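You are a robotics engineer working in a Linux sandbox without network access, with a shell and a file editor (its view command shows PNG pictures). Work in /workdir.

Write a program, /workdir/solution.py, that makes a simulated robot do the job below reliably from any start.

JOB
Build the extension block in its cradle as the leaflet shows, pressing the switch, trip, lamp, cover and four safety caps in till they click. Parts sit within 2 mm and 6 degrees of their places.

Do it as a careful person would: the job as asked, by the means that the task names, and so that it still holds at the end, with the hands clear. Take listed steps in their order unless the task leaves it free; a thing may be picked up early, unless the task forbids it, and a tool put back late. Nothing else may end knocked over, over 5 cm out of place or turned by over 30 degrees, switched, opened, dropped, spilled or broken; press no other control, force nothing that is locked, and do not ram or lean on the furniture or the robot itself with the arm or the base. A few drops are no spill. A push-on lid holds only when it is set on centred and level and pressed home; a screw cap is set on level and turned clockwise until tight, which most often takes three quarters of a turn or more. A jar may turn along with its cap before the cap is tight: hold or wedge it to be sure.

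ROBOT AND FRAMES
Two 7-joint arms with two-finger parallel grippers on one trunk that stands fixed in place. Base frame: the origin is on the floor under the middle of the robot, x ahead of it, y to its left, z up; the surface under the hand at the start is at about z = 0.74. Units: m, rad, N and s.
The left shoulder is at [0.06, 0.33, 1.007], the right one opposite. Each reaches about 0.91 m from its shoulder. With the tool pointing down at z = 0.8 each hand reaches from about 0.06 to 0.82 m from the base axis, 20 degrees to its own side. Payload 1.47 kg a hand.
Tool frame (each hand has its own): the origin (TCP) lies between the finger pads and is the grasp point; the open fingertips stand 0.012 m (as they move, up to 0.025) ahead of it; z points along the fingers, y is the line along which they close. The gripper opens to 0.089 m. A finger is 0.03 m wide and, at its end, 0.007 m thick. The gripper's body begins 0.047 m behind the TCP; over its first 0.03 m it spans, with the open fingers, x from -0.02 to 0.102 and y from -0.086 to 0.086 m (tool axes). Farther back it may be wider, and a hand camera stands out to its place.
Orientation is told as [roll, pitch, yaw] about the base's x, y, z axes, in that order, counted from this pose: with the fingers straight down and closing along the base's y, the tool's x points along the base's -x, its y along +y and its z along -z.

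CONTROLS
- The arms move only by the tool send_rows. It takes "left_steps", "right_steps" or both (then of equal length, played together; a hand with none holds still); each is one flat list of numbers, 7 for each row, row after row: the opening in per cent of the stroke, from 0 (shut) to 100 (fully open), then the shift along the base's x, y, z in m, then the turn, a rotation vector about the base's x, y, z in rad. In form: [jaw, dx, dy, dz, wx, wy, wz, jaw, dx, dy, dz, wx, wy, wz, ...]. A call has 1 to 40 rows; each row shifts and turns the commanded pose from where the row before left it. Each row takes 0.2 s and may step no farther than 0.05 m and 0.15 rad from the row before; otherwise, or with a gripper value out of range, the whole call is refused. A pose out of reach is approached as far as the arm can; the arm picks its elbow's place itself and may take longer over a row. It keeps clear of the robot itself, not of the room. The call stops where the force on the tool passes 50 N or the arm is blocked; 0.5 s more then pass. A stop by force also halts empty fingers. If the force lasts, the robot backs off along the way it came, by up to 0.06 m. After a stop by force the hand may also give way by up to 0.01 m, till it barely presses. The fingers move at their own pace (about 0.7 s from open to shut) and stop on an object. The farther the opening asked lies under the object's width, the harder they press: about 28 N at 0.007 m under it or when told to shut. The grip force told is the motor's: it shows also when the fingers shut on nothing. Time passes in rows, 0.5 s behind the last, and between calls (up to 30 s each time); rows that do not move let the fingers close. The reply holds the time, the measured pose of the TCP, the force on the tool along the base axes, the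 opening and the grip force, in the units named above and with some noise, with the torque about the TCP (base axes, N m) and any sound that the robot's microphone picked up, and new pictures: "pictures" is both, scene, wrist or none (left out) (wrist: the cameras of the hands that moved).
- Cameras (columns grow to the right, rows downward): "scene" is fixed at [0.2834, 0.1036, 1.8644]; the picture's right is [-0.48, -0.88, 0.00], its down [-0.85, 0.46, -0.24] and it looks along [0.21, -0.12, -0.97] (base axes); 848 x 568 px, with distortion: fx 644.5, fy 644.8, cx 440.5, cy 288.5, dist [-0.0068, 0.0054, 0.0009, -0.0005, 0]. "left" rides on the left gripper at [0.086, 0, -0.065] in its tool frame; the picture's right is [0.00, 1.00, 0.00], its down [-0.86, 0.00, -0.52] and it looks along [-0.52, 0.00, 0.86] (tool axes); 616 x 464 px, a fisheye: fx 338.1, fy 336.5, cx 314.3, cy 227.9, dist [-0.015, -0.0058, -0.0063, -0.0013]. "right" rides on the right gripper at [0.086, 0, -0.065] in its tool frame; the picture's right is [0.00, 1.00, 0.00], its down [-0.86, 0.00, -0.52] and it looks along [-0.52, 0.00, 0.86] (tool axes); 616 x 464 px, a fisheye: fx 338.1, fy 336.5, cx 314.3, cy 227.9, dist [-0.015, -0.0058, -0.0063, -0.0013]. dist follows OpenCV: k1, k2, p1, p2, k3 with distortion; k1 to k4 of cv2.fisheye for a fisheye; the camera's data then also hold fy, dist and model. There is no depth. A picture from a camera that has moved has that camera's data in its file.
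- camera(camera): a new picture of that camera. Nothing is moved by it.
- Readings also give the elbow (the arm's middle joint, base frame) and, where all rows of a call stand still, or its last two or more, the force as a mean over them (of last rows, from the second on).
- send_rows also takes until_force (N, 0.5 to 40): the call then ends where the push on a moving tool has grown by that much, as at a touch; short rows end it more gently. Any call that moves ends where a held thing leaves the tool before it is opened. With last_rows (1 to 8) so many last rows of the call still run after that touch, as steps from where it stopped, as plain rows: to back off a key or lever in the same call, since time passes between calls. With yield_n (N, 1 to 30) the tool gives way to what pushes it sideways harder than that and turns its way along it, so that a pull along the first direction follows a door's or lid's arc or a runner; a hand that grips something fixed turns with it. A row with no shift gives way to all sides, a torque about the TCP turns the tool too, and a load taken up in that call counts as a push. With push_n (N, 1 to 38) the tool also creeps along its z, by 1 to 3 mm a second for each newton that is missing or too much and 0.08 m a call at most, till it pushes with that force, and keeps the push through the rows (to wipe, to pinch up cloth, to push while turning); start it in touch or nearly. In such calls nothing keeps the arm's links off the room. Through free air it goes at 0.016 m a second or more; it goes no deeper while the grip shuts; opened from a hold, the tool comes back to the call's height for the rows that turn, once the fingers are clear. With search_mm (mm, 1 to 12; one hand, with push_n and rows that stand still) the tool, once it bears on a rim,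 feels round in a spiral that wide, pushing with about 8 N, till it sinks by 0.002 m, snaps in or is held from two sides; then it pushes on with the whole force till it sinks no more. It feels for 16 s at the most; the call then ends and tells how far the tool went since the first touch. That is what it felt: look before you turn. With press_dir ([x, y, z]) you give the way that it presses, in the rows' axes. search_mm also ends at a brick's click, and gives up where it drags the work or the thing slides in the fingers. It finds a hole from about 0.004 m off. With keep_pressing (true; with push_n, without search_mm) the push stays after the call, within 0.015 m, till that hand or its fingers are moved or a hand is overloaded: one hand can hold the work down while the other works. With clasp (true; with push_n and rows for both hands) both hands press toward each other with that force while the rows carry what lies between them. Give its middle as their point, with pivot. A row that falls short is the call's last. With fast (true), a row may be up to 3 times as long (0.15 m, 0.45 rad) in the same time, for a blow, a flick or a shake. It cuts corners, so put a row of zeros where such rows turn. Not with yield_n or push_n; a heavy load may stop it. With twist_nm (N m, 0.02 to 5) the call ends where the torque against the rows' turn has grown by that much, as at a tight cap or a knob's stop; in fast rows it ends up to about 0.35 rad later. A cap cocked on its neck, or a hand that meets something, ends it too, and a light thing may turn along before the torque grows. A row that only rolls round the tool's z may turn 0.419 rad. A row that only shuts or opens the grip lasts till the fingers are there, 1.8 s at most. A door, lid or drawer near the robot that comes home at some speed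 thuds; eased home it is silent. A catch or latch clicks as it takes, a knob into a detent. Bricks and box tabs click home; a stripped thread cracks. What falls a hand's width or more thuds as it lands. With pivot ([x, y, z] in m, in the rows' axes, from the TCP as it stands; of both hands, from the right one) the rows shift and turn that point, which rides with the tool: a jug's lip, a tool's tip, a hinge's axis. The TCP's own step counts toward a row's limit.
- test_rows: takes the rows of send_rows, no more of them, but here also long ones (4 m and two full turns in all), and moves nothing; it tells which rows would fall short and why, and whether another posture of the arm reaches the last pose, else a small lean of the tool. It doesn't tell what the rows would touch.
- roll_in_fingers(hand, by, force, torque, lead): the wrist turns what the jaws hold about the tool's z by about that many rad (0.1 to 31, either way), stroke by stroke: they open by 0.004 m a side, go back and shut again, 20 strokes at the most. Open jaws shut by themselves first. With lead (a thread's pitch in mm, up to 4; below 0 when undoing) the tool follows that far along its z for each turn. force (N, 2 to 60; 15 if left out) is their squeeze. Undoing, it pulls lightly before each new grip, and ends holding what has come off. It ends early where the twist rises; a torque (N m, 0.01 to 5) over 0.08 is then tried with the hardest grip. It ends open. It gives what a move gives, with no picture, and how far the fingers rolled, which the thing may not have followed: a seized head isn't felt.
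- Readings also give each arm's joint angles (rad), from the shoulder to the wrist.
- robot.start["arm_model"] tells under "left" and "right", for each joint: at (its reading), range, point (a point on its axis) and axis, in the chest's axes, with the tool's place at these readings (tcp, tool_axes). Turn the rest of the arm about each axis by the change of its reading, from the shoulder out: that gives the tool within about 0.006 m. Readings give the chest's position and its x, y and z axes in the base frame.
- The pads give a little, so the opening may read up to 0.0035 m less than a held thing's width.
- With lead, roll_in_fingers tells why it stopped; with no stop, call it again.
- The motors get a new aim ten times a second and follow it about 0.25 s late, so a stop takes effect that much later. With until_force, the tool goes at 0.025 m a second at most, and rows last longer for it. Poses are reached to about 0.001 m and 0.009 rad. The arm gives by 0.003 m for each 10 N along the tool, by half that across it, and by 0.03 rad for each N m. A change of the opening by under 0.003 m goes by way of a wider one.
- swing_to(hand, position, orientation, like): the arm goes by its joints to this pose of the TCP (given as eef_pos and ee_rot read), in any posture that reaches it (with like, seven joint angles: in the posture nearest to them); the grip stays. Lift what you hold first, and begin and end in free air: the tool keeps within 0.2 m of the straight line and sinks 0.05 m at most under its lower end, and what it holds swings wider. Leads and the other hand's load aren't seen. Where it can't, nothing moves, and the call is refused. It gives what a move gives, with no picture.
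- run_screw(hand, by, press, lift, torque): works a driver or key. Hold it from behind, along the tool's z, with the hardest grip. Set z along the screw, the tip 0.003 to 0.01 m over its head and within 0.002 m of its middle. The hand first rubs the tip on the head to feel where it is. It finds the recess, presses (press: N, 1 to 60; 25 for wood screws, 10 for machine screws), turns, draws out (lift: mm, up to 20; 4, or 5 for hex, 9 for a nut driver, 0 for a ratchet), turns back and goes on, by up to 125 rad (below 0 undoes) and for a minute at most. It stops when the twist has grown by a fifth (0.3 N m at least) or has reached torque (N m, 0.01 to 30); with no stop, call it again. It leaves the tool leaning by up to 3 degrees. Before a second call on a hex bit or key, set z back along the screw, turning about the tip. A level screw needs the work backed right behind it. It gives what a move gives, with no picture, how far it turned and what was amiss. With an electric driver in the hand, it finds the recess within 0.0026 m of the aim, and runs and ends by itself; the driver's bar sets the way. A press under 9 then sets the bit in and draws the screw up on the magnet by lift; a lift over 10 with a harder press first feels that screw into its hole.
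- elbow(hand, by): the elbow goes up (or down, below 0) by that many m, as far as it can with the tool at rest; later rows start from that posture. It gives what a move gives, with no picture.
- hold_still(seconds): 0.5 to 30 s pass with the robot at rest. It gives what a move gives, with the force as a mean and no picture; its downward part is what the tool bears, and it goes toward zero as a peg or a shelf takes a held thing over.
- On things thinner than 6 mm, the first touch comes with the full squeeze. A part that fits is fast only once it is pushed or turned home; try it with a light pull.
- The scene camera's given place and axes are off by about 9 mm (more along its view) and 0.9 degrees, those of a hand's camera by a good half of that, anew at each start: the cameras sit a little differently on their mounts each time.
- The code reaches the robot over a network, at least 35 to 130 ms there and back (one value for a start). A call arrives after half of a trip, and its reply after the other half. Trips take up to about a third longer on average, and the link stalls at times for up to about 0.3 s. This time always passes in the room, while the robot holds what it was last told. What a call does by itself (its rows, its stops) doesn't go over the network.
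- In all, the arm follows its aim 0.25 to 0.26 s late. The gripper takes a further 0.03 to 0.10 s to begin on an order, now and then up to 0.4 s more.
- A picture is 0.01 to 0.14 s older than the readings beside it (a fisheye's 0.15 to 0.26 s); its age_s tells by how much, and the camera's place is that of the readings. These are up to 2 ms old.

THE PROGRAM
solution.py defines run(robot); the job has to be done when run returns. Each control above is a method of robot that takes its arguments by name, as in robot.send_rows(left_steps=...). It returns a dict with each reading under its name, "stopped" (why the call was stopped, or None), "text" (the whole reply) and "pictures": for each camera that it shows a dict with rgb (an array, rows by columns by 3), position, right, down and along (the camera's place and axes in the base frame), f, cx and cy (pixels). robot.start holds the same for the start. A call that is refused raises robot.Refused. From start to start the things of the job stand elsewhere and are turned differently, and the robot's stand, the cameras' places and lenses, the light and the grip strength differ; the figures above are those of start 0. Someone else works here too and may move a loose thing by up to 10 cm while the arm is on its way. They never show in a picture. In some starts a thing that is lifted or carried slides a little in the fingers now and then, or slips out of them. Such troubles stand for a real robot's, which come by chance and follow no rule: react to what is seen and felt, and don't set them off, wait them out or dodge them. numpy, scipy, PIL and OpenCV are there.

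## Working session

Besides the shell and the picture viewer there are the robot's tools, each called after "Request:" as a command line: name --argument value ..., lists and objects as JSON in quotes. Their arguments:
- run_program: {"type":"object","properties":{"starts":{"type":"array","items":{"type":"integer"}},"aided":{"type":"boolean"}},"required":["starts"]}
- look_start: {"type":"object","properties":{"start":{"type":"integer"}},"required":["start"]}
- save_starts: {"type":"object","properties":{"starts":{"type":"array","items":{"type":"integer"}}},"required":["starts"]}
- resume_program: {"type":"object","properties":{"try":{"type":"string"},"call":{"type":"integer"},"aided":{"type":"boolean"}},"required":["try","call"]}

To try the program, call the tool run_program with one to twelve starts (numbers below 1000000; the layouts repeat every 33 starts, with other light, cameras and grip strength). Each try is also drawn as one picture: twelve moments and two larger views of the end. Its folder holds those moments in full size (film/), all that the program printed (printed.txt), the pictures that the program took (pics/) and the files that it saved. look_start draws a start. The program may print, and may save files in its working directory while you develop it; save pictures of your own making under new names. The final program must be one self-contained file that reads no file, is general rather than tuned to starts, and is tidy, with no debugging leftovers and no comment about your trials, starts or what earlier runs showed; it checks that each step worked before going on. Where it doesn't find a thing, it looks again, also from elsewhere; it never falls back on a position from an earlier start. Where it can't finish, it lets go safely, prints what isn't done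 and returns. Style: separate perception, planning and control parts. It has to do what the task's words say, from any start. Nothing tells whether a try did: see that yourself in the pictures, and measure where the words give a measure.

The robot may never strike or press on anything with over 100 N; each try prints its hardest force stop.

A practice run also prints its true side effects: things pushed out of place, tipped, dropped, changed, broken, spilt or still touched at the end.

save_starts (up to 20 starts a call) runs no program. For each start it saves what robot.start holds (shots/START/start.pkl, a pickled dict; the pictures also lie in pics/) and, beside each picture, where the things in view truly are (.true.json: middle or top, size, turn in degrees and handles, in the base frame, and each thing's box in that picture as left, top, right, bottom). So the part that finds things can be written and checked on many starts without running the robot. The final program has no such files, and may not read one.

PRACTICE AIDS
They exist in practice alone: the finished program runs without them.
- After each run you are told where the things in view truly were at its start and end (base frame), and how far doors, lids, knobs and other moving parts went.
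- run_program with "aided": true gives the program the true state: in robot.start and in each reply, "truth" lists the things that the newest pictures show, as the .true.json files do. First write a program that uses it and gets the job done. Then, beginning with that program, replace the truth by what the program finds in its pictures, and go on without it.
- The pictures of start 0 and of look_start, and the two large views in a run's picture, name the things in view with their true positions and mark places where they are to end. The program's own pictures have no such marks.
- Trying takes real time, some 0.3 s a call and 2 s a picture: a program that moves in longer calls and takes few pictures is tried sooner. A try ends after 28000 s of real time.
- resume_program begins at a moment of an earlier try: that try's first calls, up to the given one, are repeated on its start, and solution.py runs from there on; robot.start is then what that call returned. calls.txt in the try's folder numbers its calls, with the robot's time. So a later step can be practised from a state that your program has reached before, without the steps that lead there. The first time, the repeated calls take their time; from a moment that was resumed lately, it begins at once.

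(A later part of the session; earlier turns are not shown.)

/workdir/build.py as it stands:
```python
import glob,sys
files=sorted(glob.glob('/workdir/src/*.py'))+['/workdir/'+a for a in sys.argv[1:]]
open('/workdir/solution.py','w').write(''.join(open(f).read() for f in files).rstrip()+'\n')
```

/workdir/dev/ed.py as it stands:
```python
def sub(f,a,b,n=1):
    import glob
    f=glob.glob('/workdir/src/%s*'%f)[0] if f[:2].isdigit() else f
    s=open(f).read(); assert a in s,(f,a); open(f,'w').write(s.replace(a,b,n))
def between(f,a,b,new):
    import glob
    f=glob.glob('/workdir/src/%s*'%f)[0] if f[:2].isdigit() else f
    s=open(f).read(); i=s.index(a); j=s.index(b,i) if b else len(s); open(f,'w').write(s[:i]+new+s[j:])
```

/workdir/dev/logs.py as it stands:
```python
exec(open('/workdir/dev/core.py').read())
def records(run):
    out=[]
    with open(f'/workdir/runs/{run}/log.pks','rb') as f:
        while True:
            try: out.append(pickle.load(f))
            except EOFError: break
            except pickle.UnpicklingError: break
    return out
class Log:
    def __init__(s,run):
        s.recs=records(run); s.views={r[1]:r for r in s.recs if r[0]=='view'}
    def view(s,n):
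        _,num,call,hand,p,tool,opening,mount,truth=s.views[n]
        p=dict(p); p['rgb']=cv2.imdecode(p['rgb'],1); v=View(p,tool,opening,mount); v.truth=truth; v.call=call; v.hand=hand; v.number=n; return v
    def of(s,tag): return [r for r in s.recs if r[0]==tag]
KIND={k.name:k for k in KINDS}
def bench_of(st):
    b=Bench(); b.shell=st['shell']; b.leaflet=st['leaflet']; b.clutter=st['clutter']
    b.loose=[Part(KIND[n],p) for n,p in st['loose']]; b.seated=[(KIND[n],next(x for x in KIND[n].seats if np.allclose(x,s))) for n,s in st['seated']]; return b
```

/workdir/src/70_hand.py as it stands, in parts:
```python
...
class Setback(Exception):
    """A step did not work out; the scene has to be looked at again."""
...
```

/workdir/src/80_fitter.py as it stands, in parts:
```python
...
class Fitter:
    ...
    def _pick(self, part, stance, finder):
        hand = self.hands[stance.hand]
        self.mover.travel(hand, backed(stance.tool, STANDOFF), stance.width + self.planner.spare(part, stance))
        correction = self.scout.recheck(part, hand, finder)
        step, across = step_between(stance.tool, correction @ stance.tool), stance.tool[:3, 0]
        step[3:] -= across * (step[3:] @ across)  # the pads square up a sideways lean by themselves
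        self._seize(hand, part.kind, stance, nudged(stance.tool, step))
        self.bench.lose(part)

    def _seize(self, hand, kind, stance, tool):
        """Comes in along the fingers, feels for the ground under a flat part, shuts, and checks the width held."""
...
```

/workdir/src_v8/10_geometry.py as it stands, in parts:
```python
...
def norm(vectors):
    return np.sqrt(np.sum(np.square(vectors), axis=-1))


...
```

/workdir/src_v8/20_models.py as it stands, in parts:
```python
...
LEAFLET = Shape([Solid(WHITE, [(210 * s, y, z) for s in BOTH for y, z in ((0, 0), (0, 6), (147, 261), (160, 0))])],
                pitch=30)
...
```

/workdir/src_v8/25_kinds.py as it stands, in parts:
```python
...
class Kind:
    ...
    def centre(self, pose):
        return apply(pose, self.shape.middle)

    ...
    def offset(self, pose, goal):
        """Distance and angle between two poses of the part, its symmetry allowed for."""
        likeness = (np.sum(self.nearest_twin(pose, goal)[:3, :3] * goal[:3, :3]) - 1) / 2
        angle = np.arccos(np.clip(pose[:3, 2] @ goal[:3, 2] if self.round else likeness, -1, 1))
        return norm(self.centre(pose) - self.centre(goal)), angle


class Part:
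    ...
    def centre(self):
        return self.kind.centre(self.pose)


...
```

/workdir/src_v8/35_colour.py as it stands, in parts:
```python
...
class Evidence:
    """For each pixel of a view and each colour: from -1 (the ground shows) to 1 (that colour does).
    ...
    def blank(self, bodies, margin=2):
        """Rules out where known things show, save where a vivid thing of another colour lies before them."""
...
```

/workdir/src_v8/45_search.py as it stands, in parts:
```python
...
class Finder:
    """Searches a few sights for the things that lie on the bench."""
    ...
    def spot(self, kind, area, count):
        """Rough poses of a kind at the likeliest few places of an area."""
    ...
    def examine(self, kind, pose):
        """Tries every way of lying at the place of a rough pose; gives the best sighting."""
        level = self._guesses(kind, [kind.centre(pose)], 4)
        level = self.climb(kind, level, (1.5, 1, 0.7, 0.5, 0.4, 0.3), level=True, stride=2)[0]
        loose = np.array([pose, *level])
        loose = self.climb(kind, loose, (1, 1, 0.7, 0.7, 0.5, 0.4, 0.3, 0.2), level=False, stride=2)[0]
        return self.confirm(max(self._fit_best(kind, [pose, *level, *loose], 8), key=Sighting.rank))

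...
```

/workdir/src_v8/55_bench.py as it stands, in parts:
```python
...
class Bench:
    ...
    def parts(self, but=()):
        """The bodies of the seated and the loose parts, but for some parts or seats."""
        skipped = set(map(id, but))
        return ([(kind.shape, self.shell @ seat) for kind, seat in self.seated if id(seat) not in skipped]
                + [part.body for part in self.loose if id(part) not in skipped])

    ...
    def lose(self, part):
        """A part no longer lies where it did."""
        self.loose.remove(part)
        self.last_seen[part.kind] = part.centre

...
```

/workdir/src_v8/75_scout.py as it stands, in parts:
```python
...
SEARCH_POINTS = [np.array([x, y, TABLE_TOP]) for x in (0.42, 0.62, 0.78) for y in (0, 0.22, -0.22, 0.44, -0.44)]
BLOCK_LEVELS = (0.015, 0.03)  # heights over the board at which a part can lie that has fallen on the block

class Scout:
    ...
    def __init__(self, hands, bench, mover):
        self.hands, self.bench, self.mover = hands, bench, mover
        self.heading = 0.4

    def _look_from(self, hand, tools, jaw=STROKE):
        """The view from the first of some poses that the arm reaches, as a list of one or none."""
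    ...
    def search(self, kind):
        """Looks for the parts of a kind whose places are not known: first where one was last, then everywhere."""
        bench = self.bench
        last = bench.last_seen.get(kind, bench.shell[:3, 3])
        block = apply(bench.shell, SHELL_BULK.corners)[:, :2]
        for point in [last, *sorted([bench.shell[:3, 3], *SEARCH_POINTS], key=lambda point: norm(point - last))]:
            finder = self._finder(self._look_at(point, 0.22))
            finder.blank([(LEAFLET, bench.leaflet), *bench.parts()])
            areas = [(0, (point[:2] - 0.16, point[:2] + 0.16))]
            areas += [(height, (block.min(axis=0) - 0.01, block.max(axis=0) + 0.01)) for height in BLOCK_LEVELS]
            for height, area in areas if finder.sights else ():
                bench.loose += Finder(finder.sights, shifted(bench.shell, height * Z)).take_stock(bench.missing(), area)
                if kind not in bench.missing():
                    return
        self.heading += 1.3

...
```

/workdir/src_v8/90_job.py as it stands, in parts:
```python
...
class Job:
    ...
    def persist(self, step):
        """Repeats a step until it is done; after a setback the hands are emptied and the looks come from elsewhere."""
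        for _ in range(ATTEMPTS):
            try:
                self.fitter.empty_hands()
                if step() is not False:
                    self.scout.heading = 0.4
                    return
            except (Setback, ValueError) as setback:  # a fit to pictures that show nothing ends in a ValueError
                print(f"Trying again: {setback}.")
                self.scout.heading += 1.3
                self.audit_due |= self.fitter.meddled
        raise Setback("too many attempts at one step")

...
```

```bash
cd /workdir && cat > dev/e22.py <<'EOF'
exec(open('/workdir/dev/logs.py').read())
import glob
for f in sorted(glob.glob('/workdir/runs/03[589]*/log.pks')):
    run=f.split('/')[-2]; L=Log(run)
    for r in L.of('identify'):
        _,nums,name,pose,res,st=r
        if res is not None or not nums: continue
        b=bench_of(st); kind=KIND[name]
        part=min((p for p in b.loose if p.kind is kind),key=lambda p:norm(p.centre-kind.centre(pose)))
        F=Finder([Evidence(L.view(n),b.shell) for n in nums],b.shell); F.blank([(LEAFLET,b.leaflet)]); F.blank(b.parts(but=[part]))
        place=part.centre[:2]
        others=[p for p in F.spot(kind,(place-0.04,place+0.04),2) if kind.offset(p,part.pose)[0]>0.006]
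        ss=[F.examine(kind,p) for p in (part.pose,*others)]
        print(run,name,(part.centre*1000).round(),['%.2f f%.2f r%.2f s%.2f'%(s.trust,s.fill,s.rim,s.sharp) for s in ss])
EOF
python dev/e22.py; grep -n "trust" -B1 -A4 src/40_fit.py; sed -n 1,144p src/55_bench.py | grep -n "last_seen" 
```

```text
038_start12 terminal block [780. -72. 757.] ['-6.60 f-0.99 r0.02 s0.03']
038_start12 cord entry [618. -34. 756.] ['0.62 f0.49 r0.43 s0.19', '0.85 f0.46 r0.44 s0.32', '0.48 f0.33 r0.22 s0.21']
038_start12 cord entry [593.  94. 771.] ['0.81 f0.45 r0.44 s0.29', '0.67 f0.48 r0.39 s0.21', '0.64 f0.43 r0.30 s0.28']
038_start12 cord entry [785. 230. 760.] ['0.57 f0.67 r0.29 s0.23', '0.60 f0.70 r0.31 s0.23']
038_start12 cord entry [790. 230. 760.] ['-6.60 f-0.99 r0.00 s0.00']
038_start12 cord entry [707. 293. 754.] ['-6.37 f-0.96 r0.01 s0.09']
038_start12 cord entry [465. 114. 761.] ['0.81 f0.47 r0.39 s0.34', '0.84 f0.45 r0.42 s0.34', '0.62 f0.38 r0.33 s0.22']
039_start205 safety cap [442. -32. 753.] ['-6.53 f-0.98 r0.00 s0.05']
039_start96 contact rail [629. 555. 747.] ['-1.53 f-0.23 r0.32 s0.40']
039_start96 contact rail [614. 600. 749.] ['-2.98 f-0.45 r0.01 s0.23']
039_start96 contact rail [572. 603. 753.] ['-1.25 f-0.19 r0.00 s0.03']
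039_start96 safety cap [ 545. -207.  762.] ['-4.90 f-0.73 r0.00 s0.18']
94-    @property
95:    def trust(self):
96-        """Above 1 for a thing that is really there."""
97-        return min(self.seen / 200, self.fill / 0.15, self.rim / 0.3, self.sharp / 0.3, self.traced / 0.9)
98-
99-
13:        self.loose, self.seated, self.last_seen = [], [], {}
46:        self.last_seen[part.kind] = part.centre
```

```bash
cd /workdir && python - <<'EOF'
exec(open('dev/ed.py').read())
sub('75','''        self.heading = 0.4

''','''        self.heading = FIRST_HEADING
        self.letdowns = []  # where the part that is due was expected and not found

''')
sub('75','''BLOCK_LEVELS =''','''FIRST_HEADING = 0.4  # the side from which things are looked at first
BLOCK_LEVELS =''')
sub('75','''        """Looks for the parts of a kind whose places are not known: first where one was last, then everywhere."""
        bench = self.bench
''','''        """Looks for the lost parts of a kind: first where one was last, unless that has misled, then everywhere."""
        def order(point):
            return sum(norm(point - place) < 0.2 for place in self.letdowns) // 2, norm(point - last)

        bench = self.bench
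''')
sub('75','''        for point in [last, *sorted([bench.shell[:3, 3], *SEARCH_POINTS], key=lambda point: norm(point - last))]:
''','''        for point in sorted([last, bench.shell[:3, 3], *SEARCH_POINTS], key=order):
''')
sub('75','''            bench.lose(part)
            raise Setback(f"the {part.kind.name} is not where it was")''','''            bench.lose(part)
            self.letdowns.append(part.centre)
            raise Setback(f"the {part.kind.name} is not where it was")''')
sub('90','''                    self.scout.heading = 0.4
''','''                    self.scout.heading, self.scout.letdowns = FIRST_HEADING, []
''')
EOF
python build.py && python dev/lint.py 1; cat src/55_bench.py src/65_plans.py
```

```text
once: ['__doc__', 'run']
attrs never read: ['__doc__']
lines 2484 >120: 0
# ======================================================================================
# Planning: the bench as far as it is known, and where there is room on it
# ======================================================================================

LEAST_SPARE = 0.004


class Bench:
    """All that has been found so far."""

    def __init__(self):
        self.shell = self.leaflet = None
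        self.loose, self.seated, self.last_seen = [], [], {}
        self.clutter = np.empty((0, 3))

    def parts(self, but=()):
        """The bodies of the seated and the loose parts, but for some parts or seats."""
        skipped = set(map(id, but))
        return ([(kind.shape, self.shell @ seat) for kind, seat in self.seated if id(seat) not in skipped]
                + [part.body for part in self.loose if id(part) not in skipped])

    @property
    def covered(self):
        return any(kind is COVER_KIND for kind, _ in self.seated)

    def on_block(self):
        """The loose parts that lie in the shell or on it."""
        return [part for part in self.loose
                if SHELL_BULK.solids[0].covers(apply(inverse(self.shell) @ part.pose, part.kind.shape.corners)).any()]

    def seat(self, part, seat):
        self.loose.remove(part)
        self.seated.append((part.kind, seat))

    def unseat(self, kind, seat):
        self.seated = [entry for entry in self.seated if entry[1] is not seat]
        self.loose.append(Part(kind, self.shell @ seat))

    def relief(self, but=(), also=()):
        fixtures = (BOARD, self.shell), (SHELL, self.shell), (LEAFLET, self.leaflet)
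        return Relief([body for body in fixtures if body[1] is not None] + self.parts(but) + list(also), self.clutter)

    def lose(self, part):
        """A part no longer lies where it did."""
        self.loose.remove(part)
        self.last_seen[part.kind] = part.centre

    def missing(self):
        """The kinds of the parts whose places are not known."""
        known = [kind for kind, _ in self.seated] + [part.kind for part in self.loose]
        return [kind for kind in KINDS for _ in kind.seats[known.count(kind):]]


def jaw_clouds(cloud, openings, leads):
    """Points of both fingers or knuckles in the tool frame, for each of many openings."""
    one = cloud + np.stack([0 * openings, openings / 2, leads], axis=-1)[:, None]
    return np.concatenate([one, one * (-1, -1, 1)], axis=1).astype(np.float32)


def hand_cloud(opening, load=None):
    """Points all over a gripper and what it holds, in the tool frame."""
    bodies = gripper(np.eye(4), opening) + ([load.body] if load else [])
    return np.vstack([apply(pose, shape.cloud) for shape, pose in bodies])


class Relief:
    """The height of the bench at every millimetre, with margins of several widths round all things."""

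    def __init__(self, bodies=(), clutter=np.empty((0, 3)), floor=TABLE_TOP):
        self.heights = np.full(np.round(np.ptp(WORK_AREA, axis=0) / MM).astype(int), floor, np.float32)
        for shape, pose in bodies:
            for solid in shape.solids:
                self._add(solid, pose)
        self.tight = self._grown(1, 0.7)
        np.maximum.at(self.heights, self.cells(clutter), clutter[:, 2])
        self.snug, self.roomy, self.wide = self._grown(3, 1.2), self._grown(6, 2), self._grown(8, 6)

    def cells(self, points):
        cells = ((points[..., :2] - np.float32(WORK_AREA[0])) / MM + 0.5).astype(np.int32)
        return tuple(cells[..., k].clip(0, self.heights.shape[k] - 1) for k in range(2))

    def _add(self, solid, pose):
        rows, columns = self.cells(apply(pose, solid.corners))
        window = np.s_[rows.min():rows.max() + 1, columns.min():columns.max() + 1]
        x, y = (low + cells * MM for low, cells in zip(WORK_AREA[0], np.ogrid[window]))
        top, bottom = np.inf, -np.inf
        for a, b, c, d in solid.planes @ inverse(pose):
            if c > -1e-7:
                top = np.minimum(top, -(a * x + b * y + d) / max(c, 1e-7))
            else:
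                bottom = np.maximum(bottom, -(a * x + b * y + d) / c)
        self.heights[window] = np.maximum(self.heights[window], np.where(top >= bottom, top, 0))

    def _grown(self, aside, above):
        return cv2.dilate(self.heights, np.ones((2 * aside + 1, 2 * aside + 1), np.uint8)) + np.float32(above * MM)

    def _depths(self, tools, clouds, *layers):
        """How far the clouds at each pose reach down into each layer."""
        points = apply_all(tools.astype(np.float32), clouds.astype(np.float32))
        cells = self.cells(points)
        return [(layer[cells] - points[..., 2]).max(axis=1) for layer in layers]

    def lift(self, tools, cloud, aside=25, above=15):
        """How much higher each pose has to be for a cloud to pass well clear of everything."""
        return self._depths(tools, cloud, self._grown(aside, above))[0]

    def crowding(self, tools, widths, spare=LEAST_SPARE):
        """How tight the room is at each pose for jaws that open so much wider; infinite where they would touch."""
        costs = np.zeros(len(tools))
        openings = widths + spare
        leads = np.maximum(fingertip_lead(widths), fingertip_lead(openings))
        for finger, knuckle, palm in ((FINGER_BULK.corners, KNUCKLE.corners, PALM.corners),
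                                      (FINGER_BULK.cloud, KNUCKLE.cloud, PALM.cloud)):
            free = np.flatnonzero(np.isfinite(costs))
            for some in np.array_split(free, len(free) * len(finger) // 50000 + 1):
                fingers, knuckles = (jaw_clouds(cloud, openings[some], leads[some]) for cloud in (finger, knuckle))
                tight, snug, roomy = self._depths(tools[some], fingers, self.tight, self.snug, self.roomy)
                grazing, near = self._depths(tools[some], knuckles, self.snug, self.wide)
                body, = self._depths(tools[some], palm, self.wide)
                tightness = 4 * tight.clip(0) / MM + 1.5 * (snug > 0) + 0.7 * (roomy > 0) + 0.4 * near.clip(0) / MM
                costs[some] = np.where(np.max([tight - MM, grazing, body], axis=0) > 0, np.inf, tightness)
        return costs

    def slides(self, shape, start, end, shifts):
        """Those of the shifts for which a thing has a free way from its pose, and room in the pose in which it ends."""
        core = shape.middle + (shape.cloud[::4] - shape.middle) * (1 - 0.003 / shape.size)
        for pose, share in [(end, 1), *((start, share) for share in np.linspace(0.04, 0.96, 24))]:
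            poses = shifted(np.repeat(pose[None], len(shifts), axis=0), share * shifts)
            shifts = shifts[self._depths(poses, core, self.heights)[0] < 0.002]
        return shifts

    def free_spots(self, kind, rest, near):
        """For each of a dozen headings, the roomiest pose on the mat near a point."""
        room = MM * cv2.distanceTransform((self.heights < TABLE_TOP + MM).astype(np.uint8), cv2.DIST_L2, 3)
        places = np.mgrid[0.34:0.5:0.015, -0.3:0.3:0.015, TABLE_TOP:1].reshape(3, -1).T
        spots = []
        for pose in turned_copies(rest, 12):
            rooms = room[self.cells(apply(pose, kind.shape.cloud[::5]) + places[:, None])].min(axis=1)
            best = np.argmax(np.minimum(rooms, 0.06) - 0.15 * norm(places[:, :2] - near) - (rooms < 0.012))
            if rooms[best] >= 0.012:
                spots.append(shifted(pose, places[best]))
        return spots


# ======================================================================================
# Planning: how a part gets from where it lies to its seat
# ======================================================================================

Stance = collections.namedtuple("Stance", "hand pose tool width")
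Stance.__doc__ = "Which hand holds a part, the poses of the part and of the tool, and the width between the pads."
Plan = collections.namedtuple("Plan", "cost pick handover place seats")

DRAG_COST, REGRASP_COST, HANDOVER_COST, SAME_REST_COST = 1, 4, 5, 15
DRAG_SHARE, LONGEST_DRAG = 0.8, 0.26  # a dragged part follows the fingertips by this share of their way
DRAG_STEPS = np.outer(BOTH, (0, 4, 8, 12, 16, 20, 25, 35, 50, 80, 120, 170, 230, 300, 370, 440)).ravel()[1:] * MM
DRAG_SHIFTS = np.array(list(itertools.product(DRAG_STEPS, repeat=2)))
FINGERTIPS = Grasps([(pose @ pose_of(TOOL_DOWN @ turn(pitch * Y)) @ pose_of(position=(aside, 0, -fingertip_lead(0))),
                      0, abs(aside) / 0.01)
                     for pose in turned_copies(np.eye(4), 12) for s in BOTH
                     for pitch, aside in ((0, 0), (0, 0.01 * s), (0.3 * s, 0.0146 * s), (0.6 * s, 0.0146 * s))])
MEETING_PLACE = np.array([0.44, 0, 0.87])
WITHDRAWAL, PRESS_GAP = 0.11, 0.005


def resembles(tools, other):
    """Which tool poses differ little from another."""
    near = norm(tools[..., :3, 3] - other[:3, 3]) < 0.025
    return near & (np.sum(tools[..., :3, :3] * other[:3, :3], axis=(-1, -2)) > 2.85)


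class Station:
    """Where a part is taken up or set down: what that costs for each hand, pose of the part, and grasp."""

    def __init__(self, planner, relief, grasps, poses, easy_tilt, extra=0.0):
        self.arms, self.grasps, self.poses = planner.arms, grasps, np.array(poses)
        tilts = np.arccos(np.clip(-self.poses[:, 2, :3] @ grasps.poses[:, :3, 2].T, -1, 1))
        self.pose_of, self.grasp_of = np.nonzero(tilts < min(1.1, 2.2 * easy_tilt))
        self.tools = self.poses[self.pose_of] @ grasps.poses[self.grasp_of]
        self.efforts = ((tilts / easy_tilt) ** 2 + extra)[self.pose_of, self.grasp_of]
        self.costs = self.efforts + [arm.strain(self.tools) for arm in self.arms]
        near = np.isfinite(self.costs).any(axis=0)
        self.costs[:, near] += relief.crowding(self.tools[near], grasps.widths[self.grasp_of[near]])
        for hand, tool in planner.failures:
            self.costs[hand, resembles(self.tools, tool)] += 2

    def by_grasp(self):
        """The least cost for each hand and grasp."""
        least = np.full((len(self.arms), len(self.grasps.widths)), np.inf)
        for hand, costs in enumerate(self.costs):
            np.minimum.at(least[hand], self.grasp_of, costs)
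        return least

    def stance(self, hand, grasp):
        """The best stance with a grasp that the arm can really take; those that it cannot are struck out."""
        options = np.flatnonzero(self.grasp_of == grasp)
        best = options[np.argmin(self.costs[hand, options])]
        tool = self.tools[best]
        if np.isfinite(self.costs[hand, best]):
            if self.arms[hand].reaches(tool, backed(tool, STANDOFF), shifted(tool, 0.08 * Z)):
                return Stance(hand, self.poses[self.pose_of[best]], tool, self.grasps.widths[grasp])
            self.costs[hand, resembles(self.tools, tool)] = np.inf
        return None


def cheapest(stations, hands=(0, 1)):
    """The cheapest way for one hand to serve all the stations with one grasp: its cost and its stances."""
    for _ in range(60):
        totals = (stations[0].grasps.weakness + sum(station.by_grasp() for station in stations))[list(hands)]
        hand, grasp = np.unravel_index(np.argmin(totals), totals.shape)
        if np.isinf(totals[hand, grasp]):
            break
        stances = [station.stance(hands[hand], grasp) for station in stations]
        if all(stances):
            return totals[hand, grasp], stances
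    return np.inf, [None] * len(stations)


class Planner:
    """Chooses hands, grasps and the places in between."""

    def __init__(self, bench, arms):
        self.bench, self.arms = bench, arms
        self.failures = []

    def _source(self, kind, pose, relief):
        """A part that lies a little askew may be pinched as if it lay square. A blade on its side has to be;
        one that stands may also be pinched with a lean."""
        options, centre = [(twin, 0) for twin in pose @ kind.twins[:3 if kind.round else 1]], kind.centre(pose)
        for twin, _ in list(options):
            for axis in twin[:3, :3].T[np.abs(twin[2, :3]) < 0.75]:
                square = about(centre, shortest_turn(axis, unit(axis * (1, 1, 0)))) @ twin
                moved = norm(apply(square, kind.shape.corners) - apply(twin, kind.shape.corners)).max()
                if 0.3 * MM < moved < (0.007 if kind.slender else 0.0035):
                    options.append((square, 0.5 + (moved / 0.004) ** 2))
        if kind.slender and abs(pose[2, 2]) < 0.5:
            options = [option for option in options if abs(option[0][2, 2]) < 0.05]
        elif kind.slender and abs(pose[2, 2]) > 0.9:
            options += [(about(centre, turn(lean * pose[:3, 0])) @ pose, 1.5) for lean in (-0.22, 0.22)]
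        poses, extra = zip(*options)
        return Station(self, relief, grasps_of(kind), poses, 0.6, np.c_[list(extra)])

    def _mat(self, kind, rest, near, relief):
        spots = relief.free_spots(kind, rest, near)
        return Station(self, relief, grasps_of(kind), np.reshape(spots, (-1, 4, 4)), 0.6)

    def _direct(self, source, target, extra, seats):
        cost, (pick, place) = cheapest([source, target])
        return Plan(cost + extra, pick, None, place, seats)

    def _handed_over(self, source, target, extra, seats, bound):
        """The best plan under a bound in which one hand takes the part up and the other sets it down."""
        grasps, best = source.grasps, Plan(bound, None, None, None, seats)
        for giver, taker in ((0, 1), (1, 0)):
            costs = [grasps.weakness + station.by_grasp()[hand] for station, hand in ((source, giver), (target, taker))]
            first, second = (np.argsort(cost)[:800] for cost in costs)
            totals = (costs[0][first, None] + costs[1][second] + extra + HANDOVER_COST).ravel()
            pairs = np.argsort(totals)[:min(np.sum(totals < best.cost), 150000)]
            pairs = np.array([first[pairs // len(second)], second[pairs % len(second)], pairs])
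            apart = (pair for some in np.array_split(pairs, pairs.shape[1] // 2000 + 1, axis=1)
                     for pair in some.T[grasps.gaps(*some[:2]) > 0.003])
            for given, taken, pair in itertools.islice(apart, 300):
                pick, place = source.stance(giver, given), target.stance(taker, taken)
                handover = pick and place and self._meeting(pick, place)
                if handover:
                    best = Plan(totals[pair], pick, handover, place, seats)
                    break
        return best if best.pick else best._replace(cost=np.inf)

    def _meeting(self, pick, place):
        """Stances in the air for the two grasps: each hand on its own side, the taker's camera looking down."""
        grasps = np.array([inverse(stance.pose) @ stance.tool for stance in (pick, place)])
        wrists = backed(grasps, Arm.WRIST)[:, :3, 3]
        level = shortest_turn(unit(wrists[0] - wrists[1]) * (place.hand - pick.hand), Y)
        middle = grasps[:, :3, 3].mean(axis=0)
        rotations = [turn(X * lean) @ turn(Y * roll) @ level
                     for lean in (0, -0.35, 0.35) for roll in np.arange(16) * np.pi / 8]
        poses = np.array([pose_of(rotation, MEETING_PLACE - rotation @ middle) for rotation in rotations])
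        tools = poses[:, None] @ grasps
        costs = (tools[:, 1] @ NOMINAL_MOUNT)[:, 2, 2] + np.sum(np.square(1 + tools[:, :, 2, 2]), axis=1)
        costs += sum(self.arms[stance.hand].strain(tools[:, k]) for k, stance in enumerate((pick, place)))
        relief = self.bench.relief()
        lifts = np.max([relief.lift(tools[:, k], hand_cloud(STROKE)) for k in range(2)] + [0 * costs], axis=0)
        for best in np.argsort(costs + 10 * lifts)[:12]:
            pose = shifted(poses[best], lifts[best] * Z)
            stances = [Stance(stance.hand, pose, pose @ grasp, stance.width)
                       for stance, grasp in zip((pick, place), grasps)]
            if all(self.arms[s.hand].reaches(s.tool, backed(s.tool, WITHDRAWAL)) for s in stances):
                return stances
        return None

    def seat(self, kind, seat, relief):
        grasps = grasps_of(kind)
        return Station(self, relief, grasps, self.bench.shell @ seat @ kind.twins, 0.38, grasps.weakness / 2)

    def plan(self, part, seat, without=()):
        """The best next move of a part: into its seat, or else to a place from where it gets there."""
        kind, relief = part.kind, self.bench.relief(but=[part, *without])
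        source, target = self._source(kind, part.pose, relief), self.seat(kind, seat, relief)
        plans = [self._direct(source, target, 0, True)]
        if plans[0].cost > REGRASP_COST + 3:
            near = (self.bench.shell @ seat)[:2, 3] * (1, 0.5)
            upright = self._mat(kind, kind.rests[0], near, relief)
            extra = REGRASP_COST + cheapest([target])[0]
            plans.append(self._direct(source, upright, extra, False))
            plans.append(self._handed_over(source, target, 0, True, min(plan.cost for plan in plans)))
            plans.append(self._handed_over(source, upright, extra, False, min(plan.cost for plan in plans)))
            if min(plan.cost for plan in plans) > SAME_REST_COST + extra:
                as_it_lies = self._mat(kind, kind.nearest_rest(part.pose), near, relief)
                plans.append(self._direct(source, as_it_lies, SAME_REST_COST + extra, False))
        best = min(plans, key=lambda plan: plan.cost)
        return best if np.isfinite(best.cost) else None

    def clearing(self, part):
        """A plan that takes a part out of the way, to the mat."""
        relief = self.bench.relief(but=[part])
        mat = self._mat(part.kind, part.kind.nearest_rest(part.pose), part.centre[:2], self.bench.relief())
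        plan = self._direct(self._source(part.kind, part.pose, relief), mat, 0, False)
        return plan if plan.pick else None

    def _ease(self, kind, pose, shifts, relief):
        """What it would cost to take up a part that lies level, after each of some shifts."""
        bare = self._source(kind, pose, Relief(floor=apply(pose, kind.shape.corners)[:, 2].min()))
        weakness, widths = (values[bare.grasp_of] for values in (bare.grasps.weakness, bare.grasps.widths))
        costs = np.full(len(shifts), np.inf)
        for best in np.argsort(weakness + bare.costs.min(axis=0))[:40]:
            tools = shifted(np.repeat(bare.tools[[best]], len(shifts), axis=0), shifts)
            strain = np.min([arm.strain(tools) for arm in self.arms], axis=0)
            crowding = relief.crowding(tools, np.full(len(tools), widths[best]))
            costs = np.minimum(costs, weakness[best] + bare.efforts[best] + strain + crowding)
        return costs

    def dragging(self, part):
        """Stances between which shut fingertips draw a low, hemmed-in part to where it is much easier to take up."""
        kind, relief, shell = part.kind, self.bench.relief(but=[part]), self.bench.shell
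        rest, cloud = kind.nearest_rest(part.pose), apply(part.pose, kind.shape.cloud)
        here = self._source(kind, part.pose, relief)
        cost_here = min((here.grasps.weakness + here.by_grasp()).min(), 25)
        budget = cost_here - DRAG_COST - (kind.centre(rest)[2] / 0.0025) ** 2
        if budget < 2:
            return None
        ground = ground_level(shell, cloud).min()
        rest = shifted(rest, (*part.centre[:2], ground))
        shifts = relief.slides(kind.shape, part.pose, rest, DRAG_SHIFTS @ shell[:3, :2].T)
        shifts = shifts[ground_level(shell, part.centre + shifts) == ground]
        costs = self._ease(kind, rest, shifts, relief) + 8 * norm(shifts)
        top = pose_of(shell[:3, :3], cloud[np.argmax(cloud[:, 2] - 0.2 * norm(cloud[:, :2] - part.centre[:2]))])
        for best in np.argsort(costs)[:min(10, np.sum(costs < budget))]:
            stroke = shifts[best] * min(1 / DRAG_SHARE, LONGEST_DRAG / norm(shifts[best]))
            way = [top, *line(top, shifted(top, stroke), 0.03)]
            cost, stances = cheapest([Station(self, relief, FINGERTIPS, [pose], 0.6) for pose in way])
            if costs[best] + cost / len(way) / 2 < budget:
                return stances[0], stances[-1]
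        return None

    def release(self, hand, load, width):
        """A stance in which a hand can lay what it holds on the mat."""
        relief, kind = self.bench.relief(), load.kind
        rests = (kind.rests[:, None] @ kind.twins[::max(1, len(kind.twins) // 4)]).reshape(-1, 4, 4)
        hanging = pose_of(TOOL_DOWN) @ load.pose
        hanging = shifted(hanging, -np.r_[kind.centre(hanging)[:2], apply(hanging, kind.shape.corners)[:, 2].min()])
        options = [(shifted(spot, Z * drop), 2 - spot[2, 2] + 500 * drop + 10 * (rest is hanging))
                   for rest in (*rests, hanging) for spot in relief.free_spots(kind, rest, MEETING_PLACE[:2])
                   for drop in (0, 0.004)]
        poses, extra = [pose for pose, _ in options], [cost for _, cost in options]
        grasp = Grasps([(inverse(load.pose), width, 0)])
        return cheapest([Station(self, relief, grasp, np.reshape(poses, (-1, 4, 4)), 0.6, np.c_[extra])], (hand,))[1][0]

    def pressing(self, point):
        """A stance in which shut fingers press straight down on a point of what is seated."""
        grasp = Grasps([(pose_of(TOOL_DOWN, fingertip_lead(0) * Z), 0, 0)])
        poses = shifted(turned_copies(pose_of(self.bench.shell[:3, :3]), 12), point + PRESS_GAP * Z)
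        return cheapest([Station(self, self.bench.relief(), grasp, poses, 0.6)])[1][0]

    def spare(self, part, stance):
        """How much wider than a part the jaws should open as they come in."""
        spares = np.array([0.012, 0.008, LEAST_SPARE]).clip(0, STROKE - stance.width)
        crowding = self.bench.relief(but=[part]).crowding(np.array([stance.tool] * 3), np.full(3, stance.width), spares)
        return spares[np.argmin(crowding + (0, 0.4, 1.6))]
```

```bash
cd /workdir && for f in 10_geometry 20_models 25_kinds 30_view 35_colour 40_fit 50_arm 60_grasps 67_routes; do diff -U1 src_v7/$f.py src/$f.py; done; sed -n 1,32p solution.py; grep -n -i "start [0-9]\|trial\|run [0-9]\|debug\|truth\|open(" solution.py
```

```text
--- src_v7/10_geometry.py	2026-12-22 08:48:14.006185780 +0000
+++ src/10_geometry.py	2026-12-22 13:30:51.155262253 +0000
@@ -220,4 +220,4 @@
 
-    def crosses(self, eye, points, until=1.0):
-        """Whether the line from the eye to each point (`until` times as far) meets the shape."""
+    def _cuts(self, eye, points, until):
+        """How far along the line from the eye to each point it cuts each plane, and enters and leaves each solid."""
         height = (self.planes[:, :3] @ eye + self.planes[:, 3]).astype(np.float32)
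@@ -228,3 +228,14 @@
         leaves = np.minimum.reduceat(np.where(rate > 0, share, until), self.first_plane, axis=1)
-        return (np.maximum(enters, 0) < np.minimum(leaves, until)).any(axis=1)
+        return share, np.maximum(enters, 0), np.minimum(leaves, until)
+
+    def crosses(self, eye, points, until=1.0):
+        """Whether the line from the eye to each point (`until` times as far) meets the shape."""
+        _, enters, leaves = self._cuts(eye, points, until)
+        return (enters < leaves).any(axis=1)
+
+    def faces_met(self, eye, points):
+        """The number of the face that the line from the eye to each point meets first, or -1."""
+        share, enters, leaves = self._cuts(eye, points, 1.0)
+        first = np.where(enters < leaves, enters, np.inf).min(axis=1)
+        return np.where(np.isfinite(first), np.argmax(np.abs(share - first[:, None]) < 1e-6, axis=1), -1)
 
--- src_v7/20_models.py	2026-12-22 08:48:14.005706098 +0000
+++ src/20_models.py	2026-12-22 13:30:51.155773213 +0000
@@ -62,2 +62,9 @@
               + [box(SLATE, sorted((1.625 * s, 4.25 * s)), 21.6, (0, 17.4)) for s in BOTH], pitch=2)
+# The cord entry in detail: the bevels that lead it into its slot are all that tells its foot from its head.
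+ENTRY_DETAIL = Shape(
+    [Solid(SLATE, [(x * s, y * t, z) for s in BOTH for t in BOTH
+                   for x, y, z in ((0.25, 6, -0.2), (1.72, 7.6, 1.3), (1.72, 7.6, 17.6))]),
+     rod(HOLE, [(-4.3, 8), (4.3, 8)], at=(0, 8.7), sides=16, axis="x")]
+    + [Solid(SLATE, [(x * s, y * t, z) for inner, y, z in ((3.1, 9.35, -0.2), (1.72, 10.9, 1.9), (1.72, 10.9, 17.6))
+                     for x in (inner, 4.25) for t in BOTH]) for s in BOTH])
 SWITCH = Shape([box(BLACK, 19.6, 29.6, (0, 24.7)), box(RED, 17.3, 26.3, (24.7, 29.7)),
--- src_v7/25_kinds.py	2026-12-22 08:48:14.005855328 +0000
+++ src/25_kinds.py	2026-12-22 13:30:51.156978363 +0000
@@ -11,4 +11,4 @@
 
-    def __init__(self, name, shape, seats=(), tips=(), symmetry=2, reversible=False, clicks=False, press_at=(0,)):
-        self.name, self.shape, self.clicks = name, shape, clicks
+    def __init__(self, name, shape, seats=(), tips=(), symmetry=2, detail=None, clicks=False, press_at=(0,)):
+        self.name, self.shape, self.detail, self.clicks = name, shape, detail, clicks
         self.press_points = np.array([(x * MM, 0, shape.high[2]) for x in press_at])
@@ -16,4 +16,3 @@
         self.round, self.slender = symmetry > 2, shape.size[0] > 8 * shape.size[1:].max()
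-        self.twins = np.array([about(shape.middle, turn(Z * 2 * np.pi * k / symmetry) @ turn(X * np.pi * flip))
-                               for flip in range(1 + reversible) for k in range(symmetry)])
+        self.twins = np.array([about(shape.middle, turn(Z * 2 * np.pi * k / symmetry)) for k in range(symmetry)])
         self.lookalikes = [about(shape.middle, rotation) for rotation in Rotation.create_group("O").as_matrix()
@@ -101,3 +100,3 @@
     Kind("terminal block", TERMINAL, [(-113, 0, FLOOR)], ANY_SIDE),
-    Kind("cord entry", ENTRY, [(-130.75, 0, 3.8)], ANY_SIDE[:2], reversible=True),
+    Kind("cord entry", ENTRY, [(-130.75, 0, 3.8)], ANY_SIDE, detail=ENTRY_DETAIL),
     Kind("switch", SWITCH, [(-87, 0, FLOOR)], ANY_SIDE, clicks=True),
--- src_v7/40_fit.py	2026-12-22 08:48:14.005956108 +0000
+++ src/40_fit.py	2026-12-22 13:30:51.157443273 +0000
@@ -99,2 +99,40 @@
 
+def face_layers(view, shape, pose, pixels):
+    """For the background and each face that shows in a patch of pixels: its share of each pixel, blur and all."""
+    fine = pixels[0, 0] + (np.indices(3 * np.array(pixels.shape[1::-1])).T - 1) / 3
+    back = inverse(pose)
+    faces = shape.faces_met(apply(back, view.eye), apply(back, view.eye + view.rays(fine).reshape(-1, 3)))
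+    return [cv2.GaussianBlur(np.float32(faces == face).reshape(fine.shape[:2]), (0, 0), 3)[1::3, 1::3]
+            for face in np.unique(faces)]
+
+
+def shaded(layers, patch):
+    """A drawing in which each layer has the colour that the patch shows in it nearby."""
+    drawing = 0
+    for layer in layers:
+        pure = layer ** 4 + 1e-12
+        share = layer / cv2.GaussianBlur(pure, (0, 0), 4)
+        drawing += share[..., None] * cv2.GaussianBlur(pure[..., None] * patch, (0, 0), 4)
+    return drawing
+
+
+def shading_misfit(sight, shape, pose):
+    """How much the picture of a small thing differs from a drawing of it, once the two are lined up."""
+    view, centre = sight.view, apply(pose, shape.middle)
+    half = int(min(60, 0.55 * norm(shape.size) * view.lens.focal[0] / norm(centre - view.eye)))
+    places = np.mgrid[-half:half, -half:half, 1:2].T[0]
+    pixels = np.round(view.project(centre)) + places[..., :2]
+    layers = face_layers(view, shape, pose, pixels)
+    counted = (sample(np.float32(sight.open), pixels) == 1) & (layers[0] < 0.999)
+    for _ in range(3):
+        patch = cv2.GaussianBlur(sample(np.float32(view.rgb), pixels), (0, 0), 0.6)
+        drawing = shaded(layers, patch)
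+        warps = [slope[..., None] * places[:, :, None] for slope in np.gradient(drawing, axis=(1, 0))]
+        slopes = np.concatenate([*warps, cv2.Laplacian(drawing, -1)[..., None]], axis=-1)[counted].reshape(-1, 7)
+        misses = (drawing - patch)[counted].ravel()
+        step = np.linalg.solve(slopes.T @ slopes + np.eye(7), slopes.T @ misses)
+        pixels += 1.5 * places @ step[:6].reshape(2, 3).T
+    return np.sum(np.square(misses - slopes @ step)) + 1000
+
+
 def calibrate(views, shell):
"""Builds the extension block in its cradle, in the order of the leaflet.

Perception  fits models of the shell and the parts to the colours and edges in the hand cameras' pictures.
Planning    chooses hands, grasps and routes, with a hand-over or a stop on the mat for a part that lies badly.
Control     moves the hands, feels each part into its seat, and listens for the latches.
The job     ties these together: it checks each step, and looks and tries again after a setback.
"""

import collections
import functools
import itertools
import math

import cv2
import numpy as np
from scipy.spatial import ConvexHull
from scipy.spatial.transform import Rotation

cv2.setNumThreads(1)

# ======================================================================================
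# Geometry: poses (4 x 4 matrices) and shapes made of convex solids
# ======================================================================================

MM = 0.001
X, Y, Z = np.eye(3)


def pose_of(rotation=None, position=(0, 0, 0)):
    pose = np.eye(4)
    if rotation is not None:
        pose[:3, :3] = rotation
993:            trials = np.repeat(poses, tries, axis=0)
994:            centres = apply_all(trials, shape.middle[None])[:, 0]
995:            trials[:, :3, :3] = Rotation.from_rotvec(steps[:, 3:]).as_matrix() @ trials[:, :3, :3]
996:            trials[:, :3, 3] = centres + steps[:, :3] - trials[:, :3, :3] @ shape.middle
997:            net = coverage(self.sights, kind, trials, stride)[0].reshape(len(poses), tries)
998:            poses = trials.reshape(len(poses), tries, 4, 4)[np.arange(len(poses)), net.argmax(axis=1)]
```

```bash
cd /workdir && sed -i 's/\btrials\b/options/g' src/45_search.py && python build.py && python dev/lint.py 1 && python -c "import solution" && rm -rf src_v8 && cp -r src src_v8 && cp solution.py dev/final_candidate_2.py && md5sum solution.py
```

```text
once: ['__doc__', 'run']
attrs never read: ['__doc__']
lines 2484 >120: 0
cea264f30a849352c2cf0f4c517a9c3f  solution.py
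```

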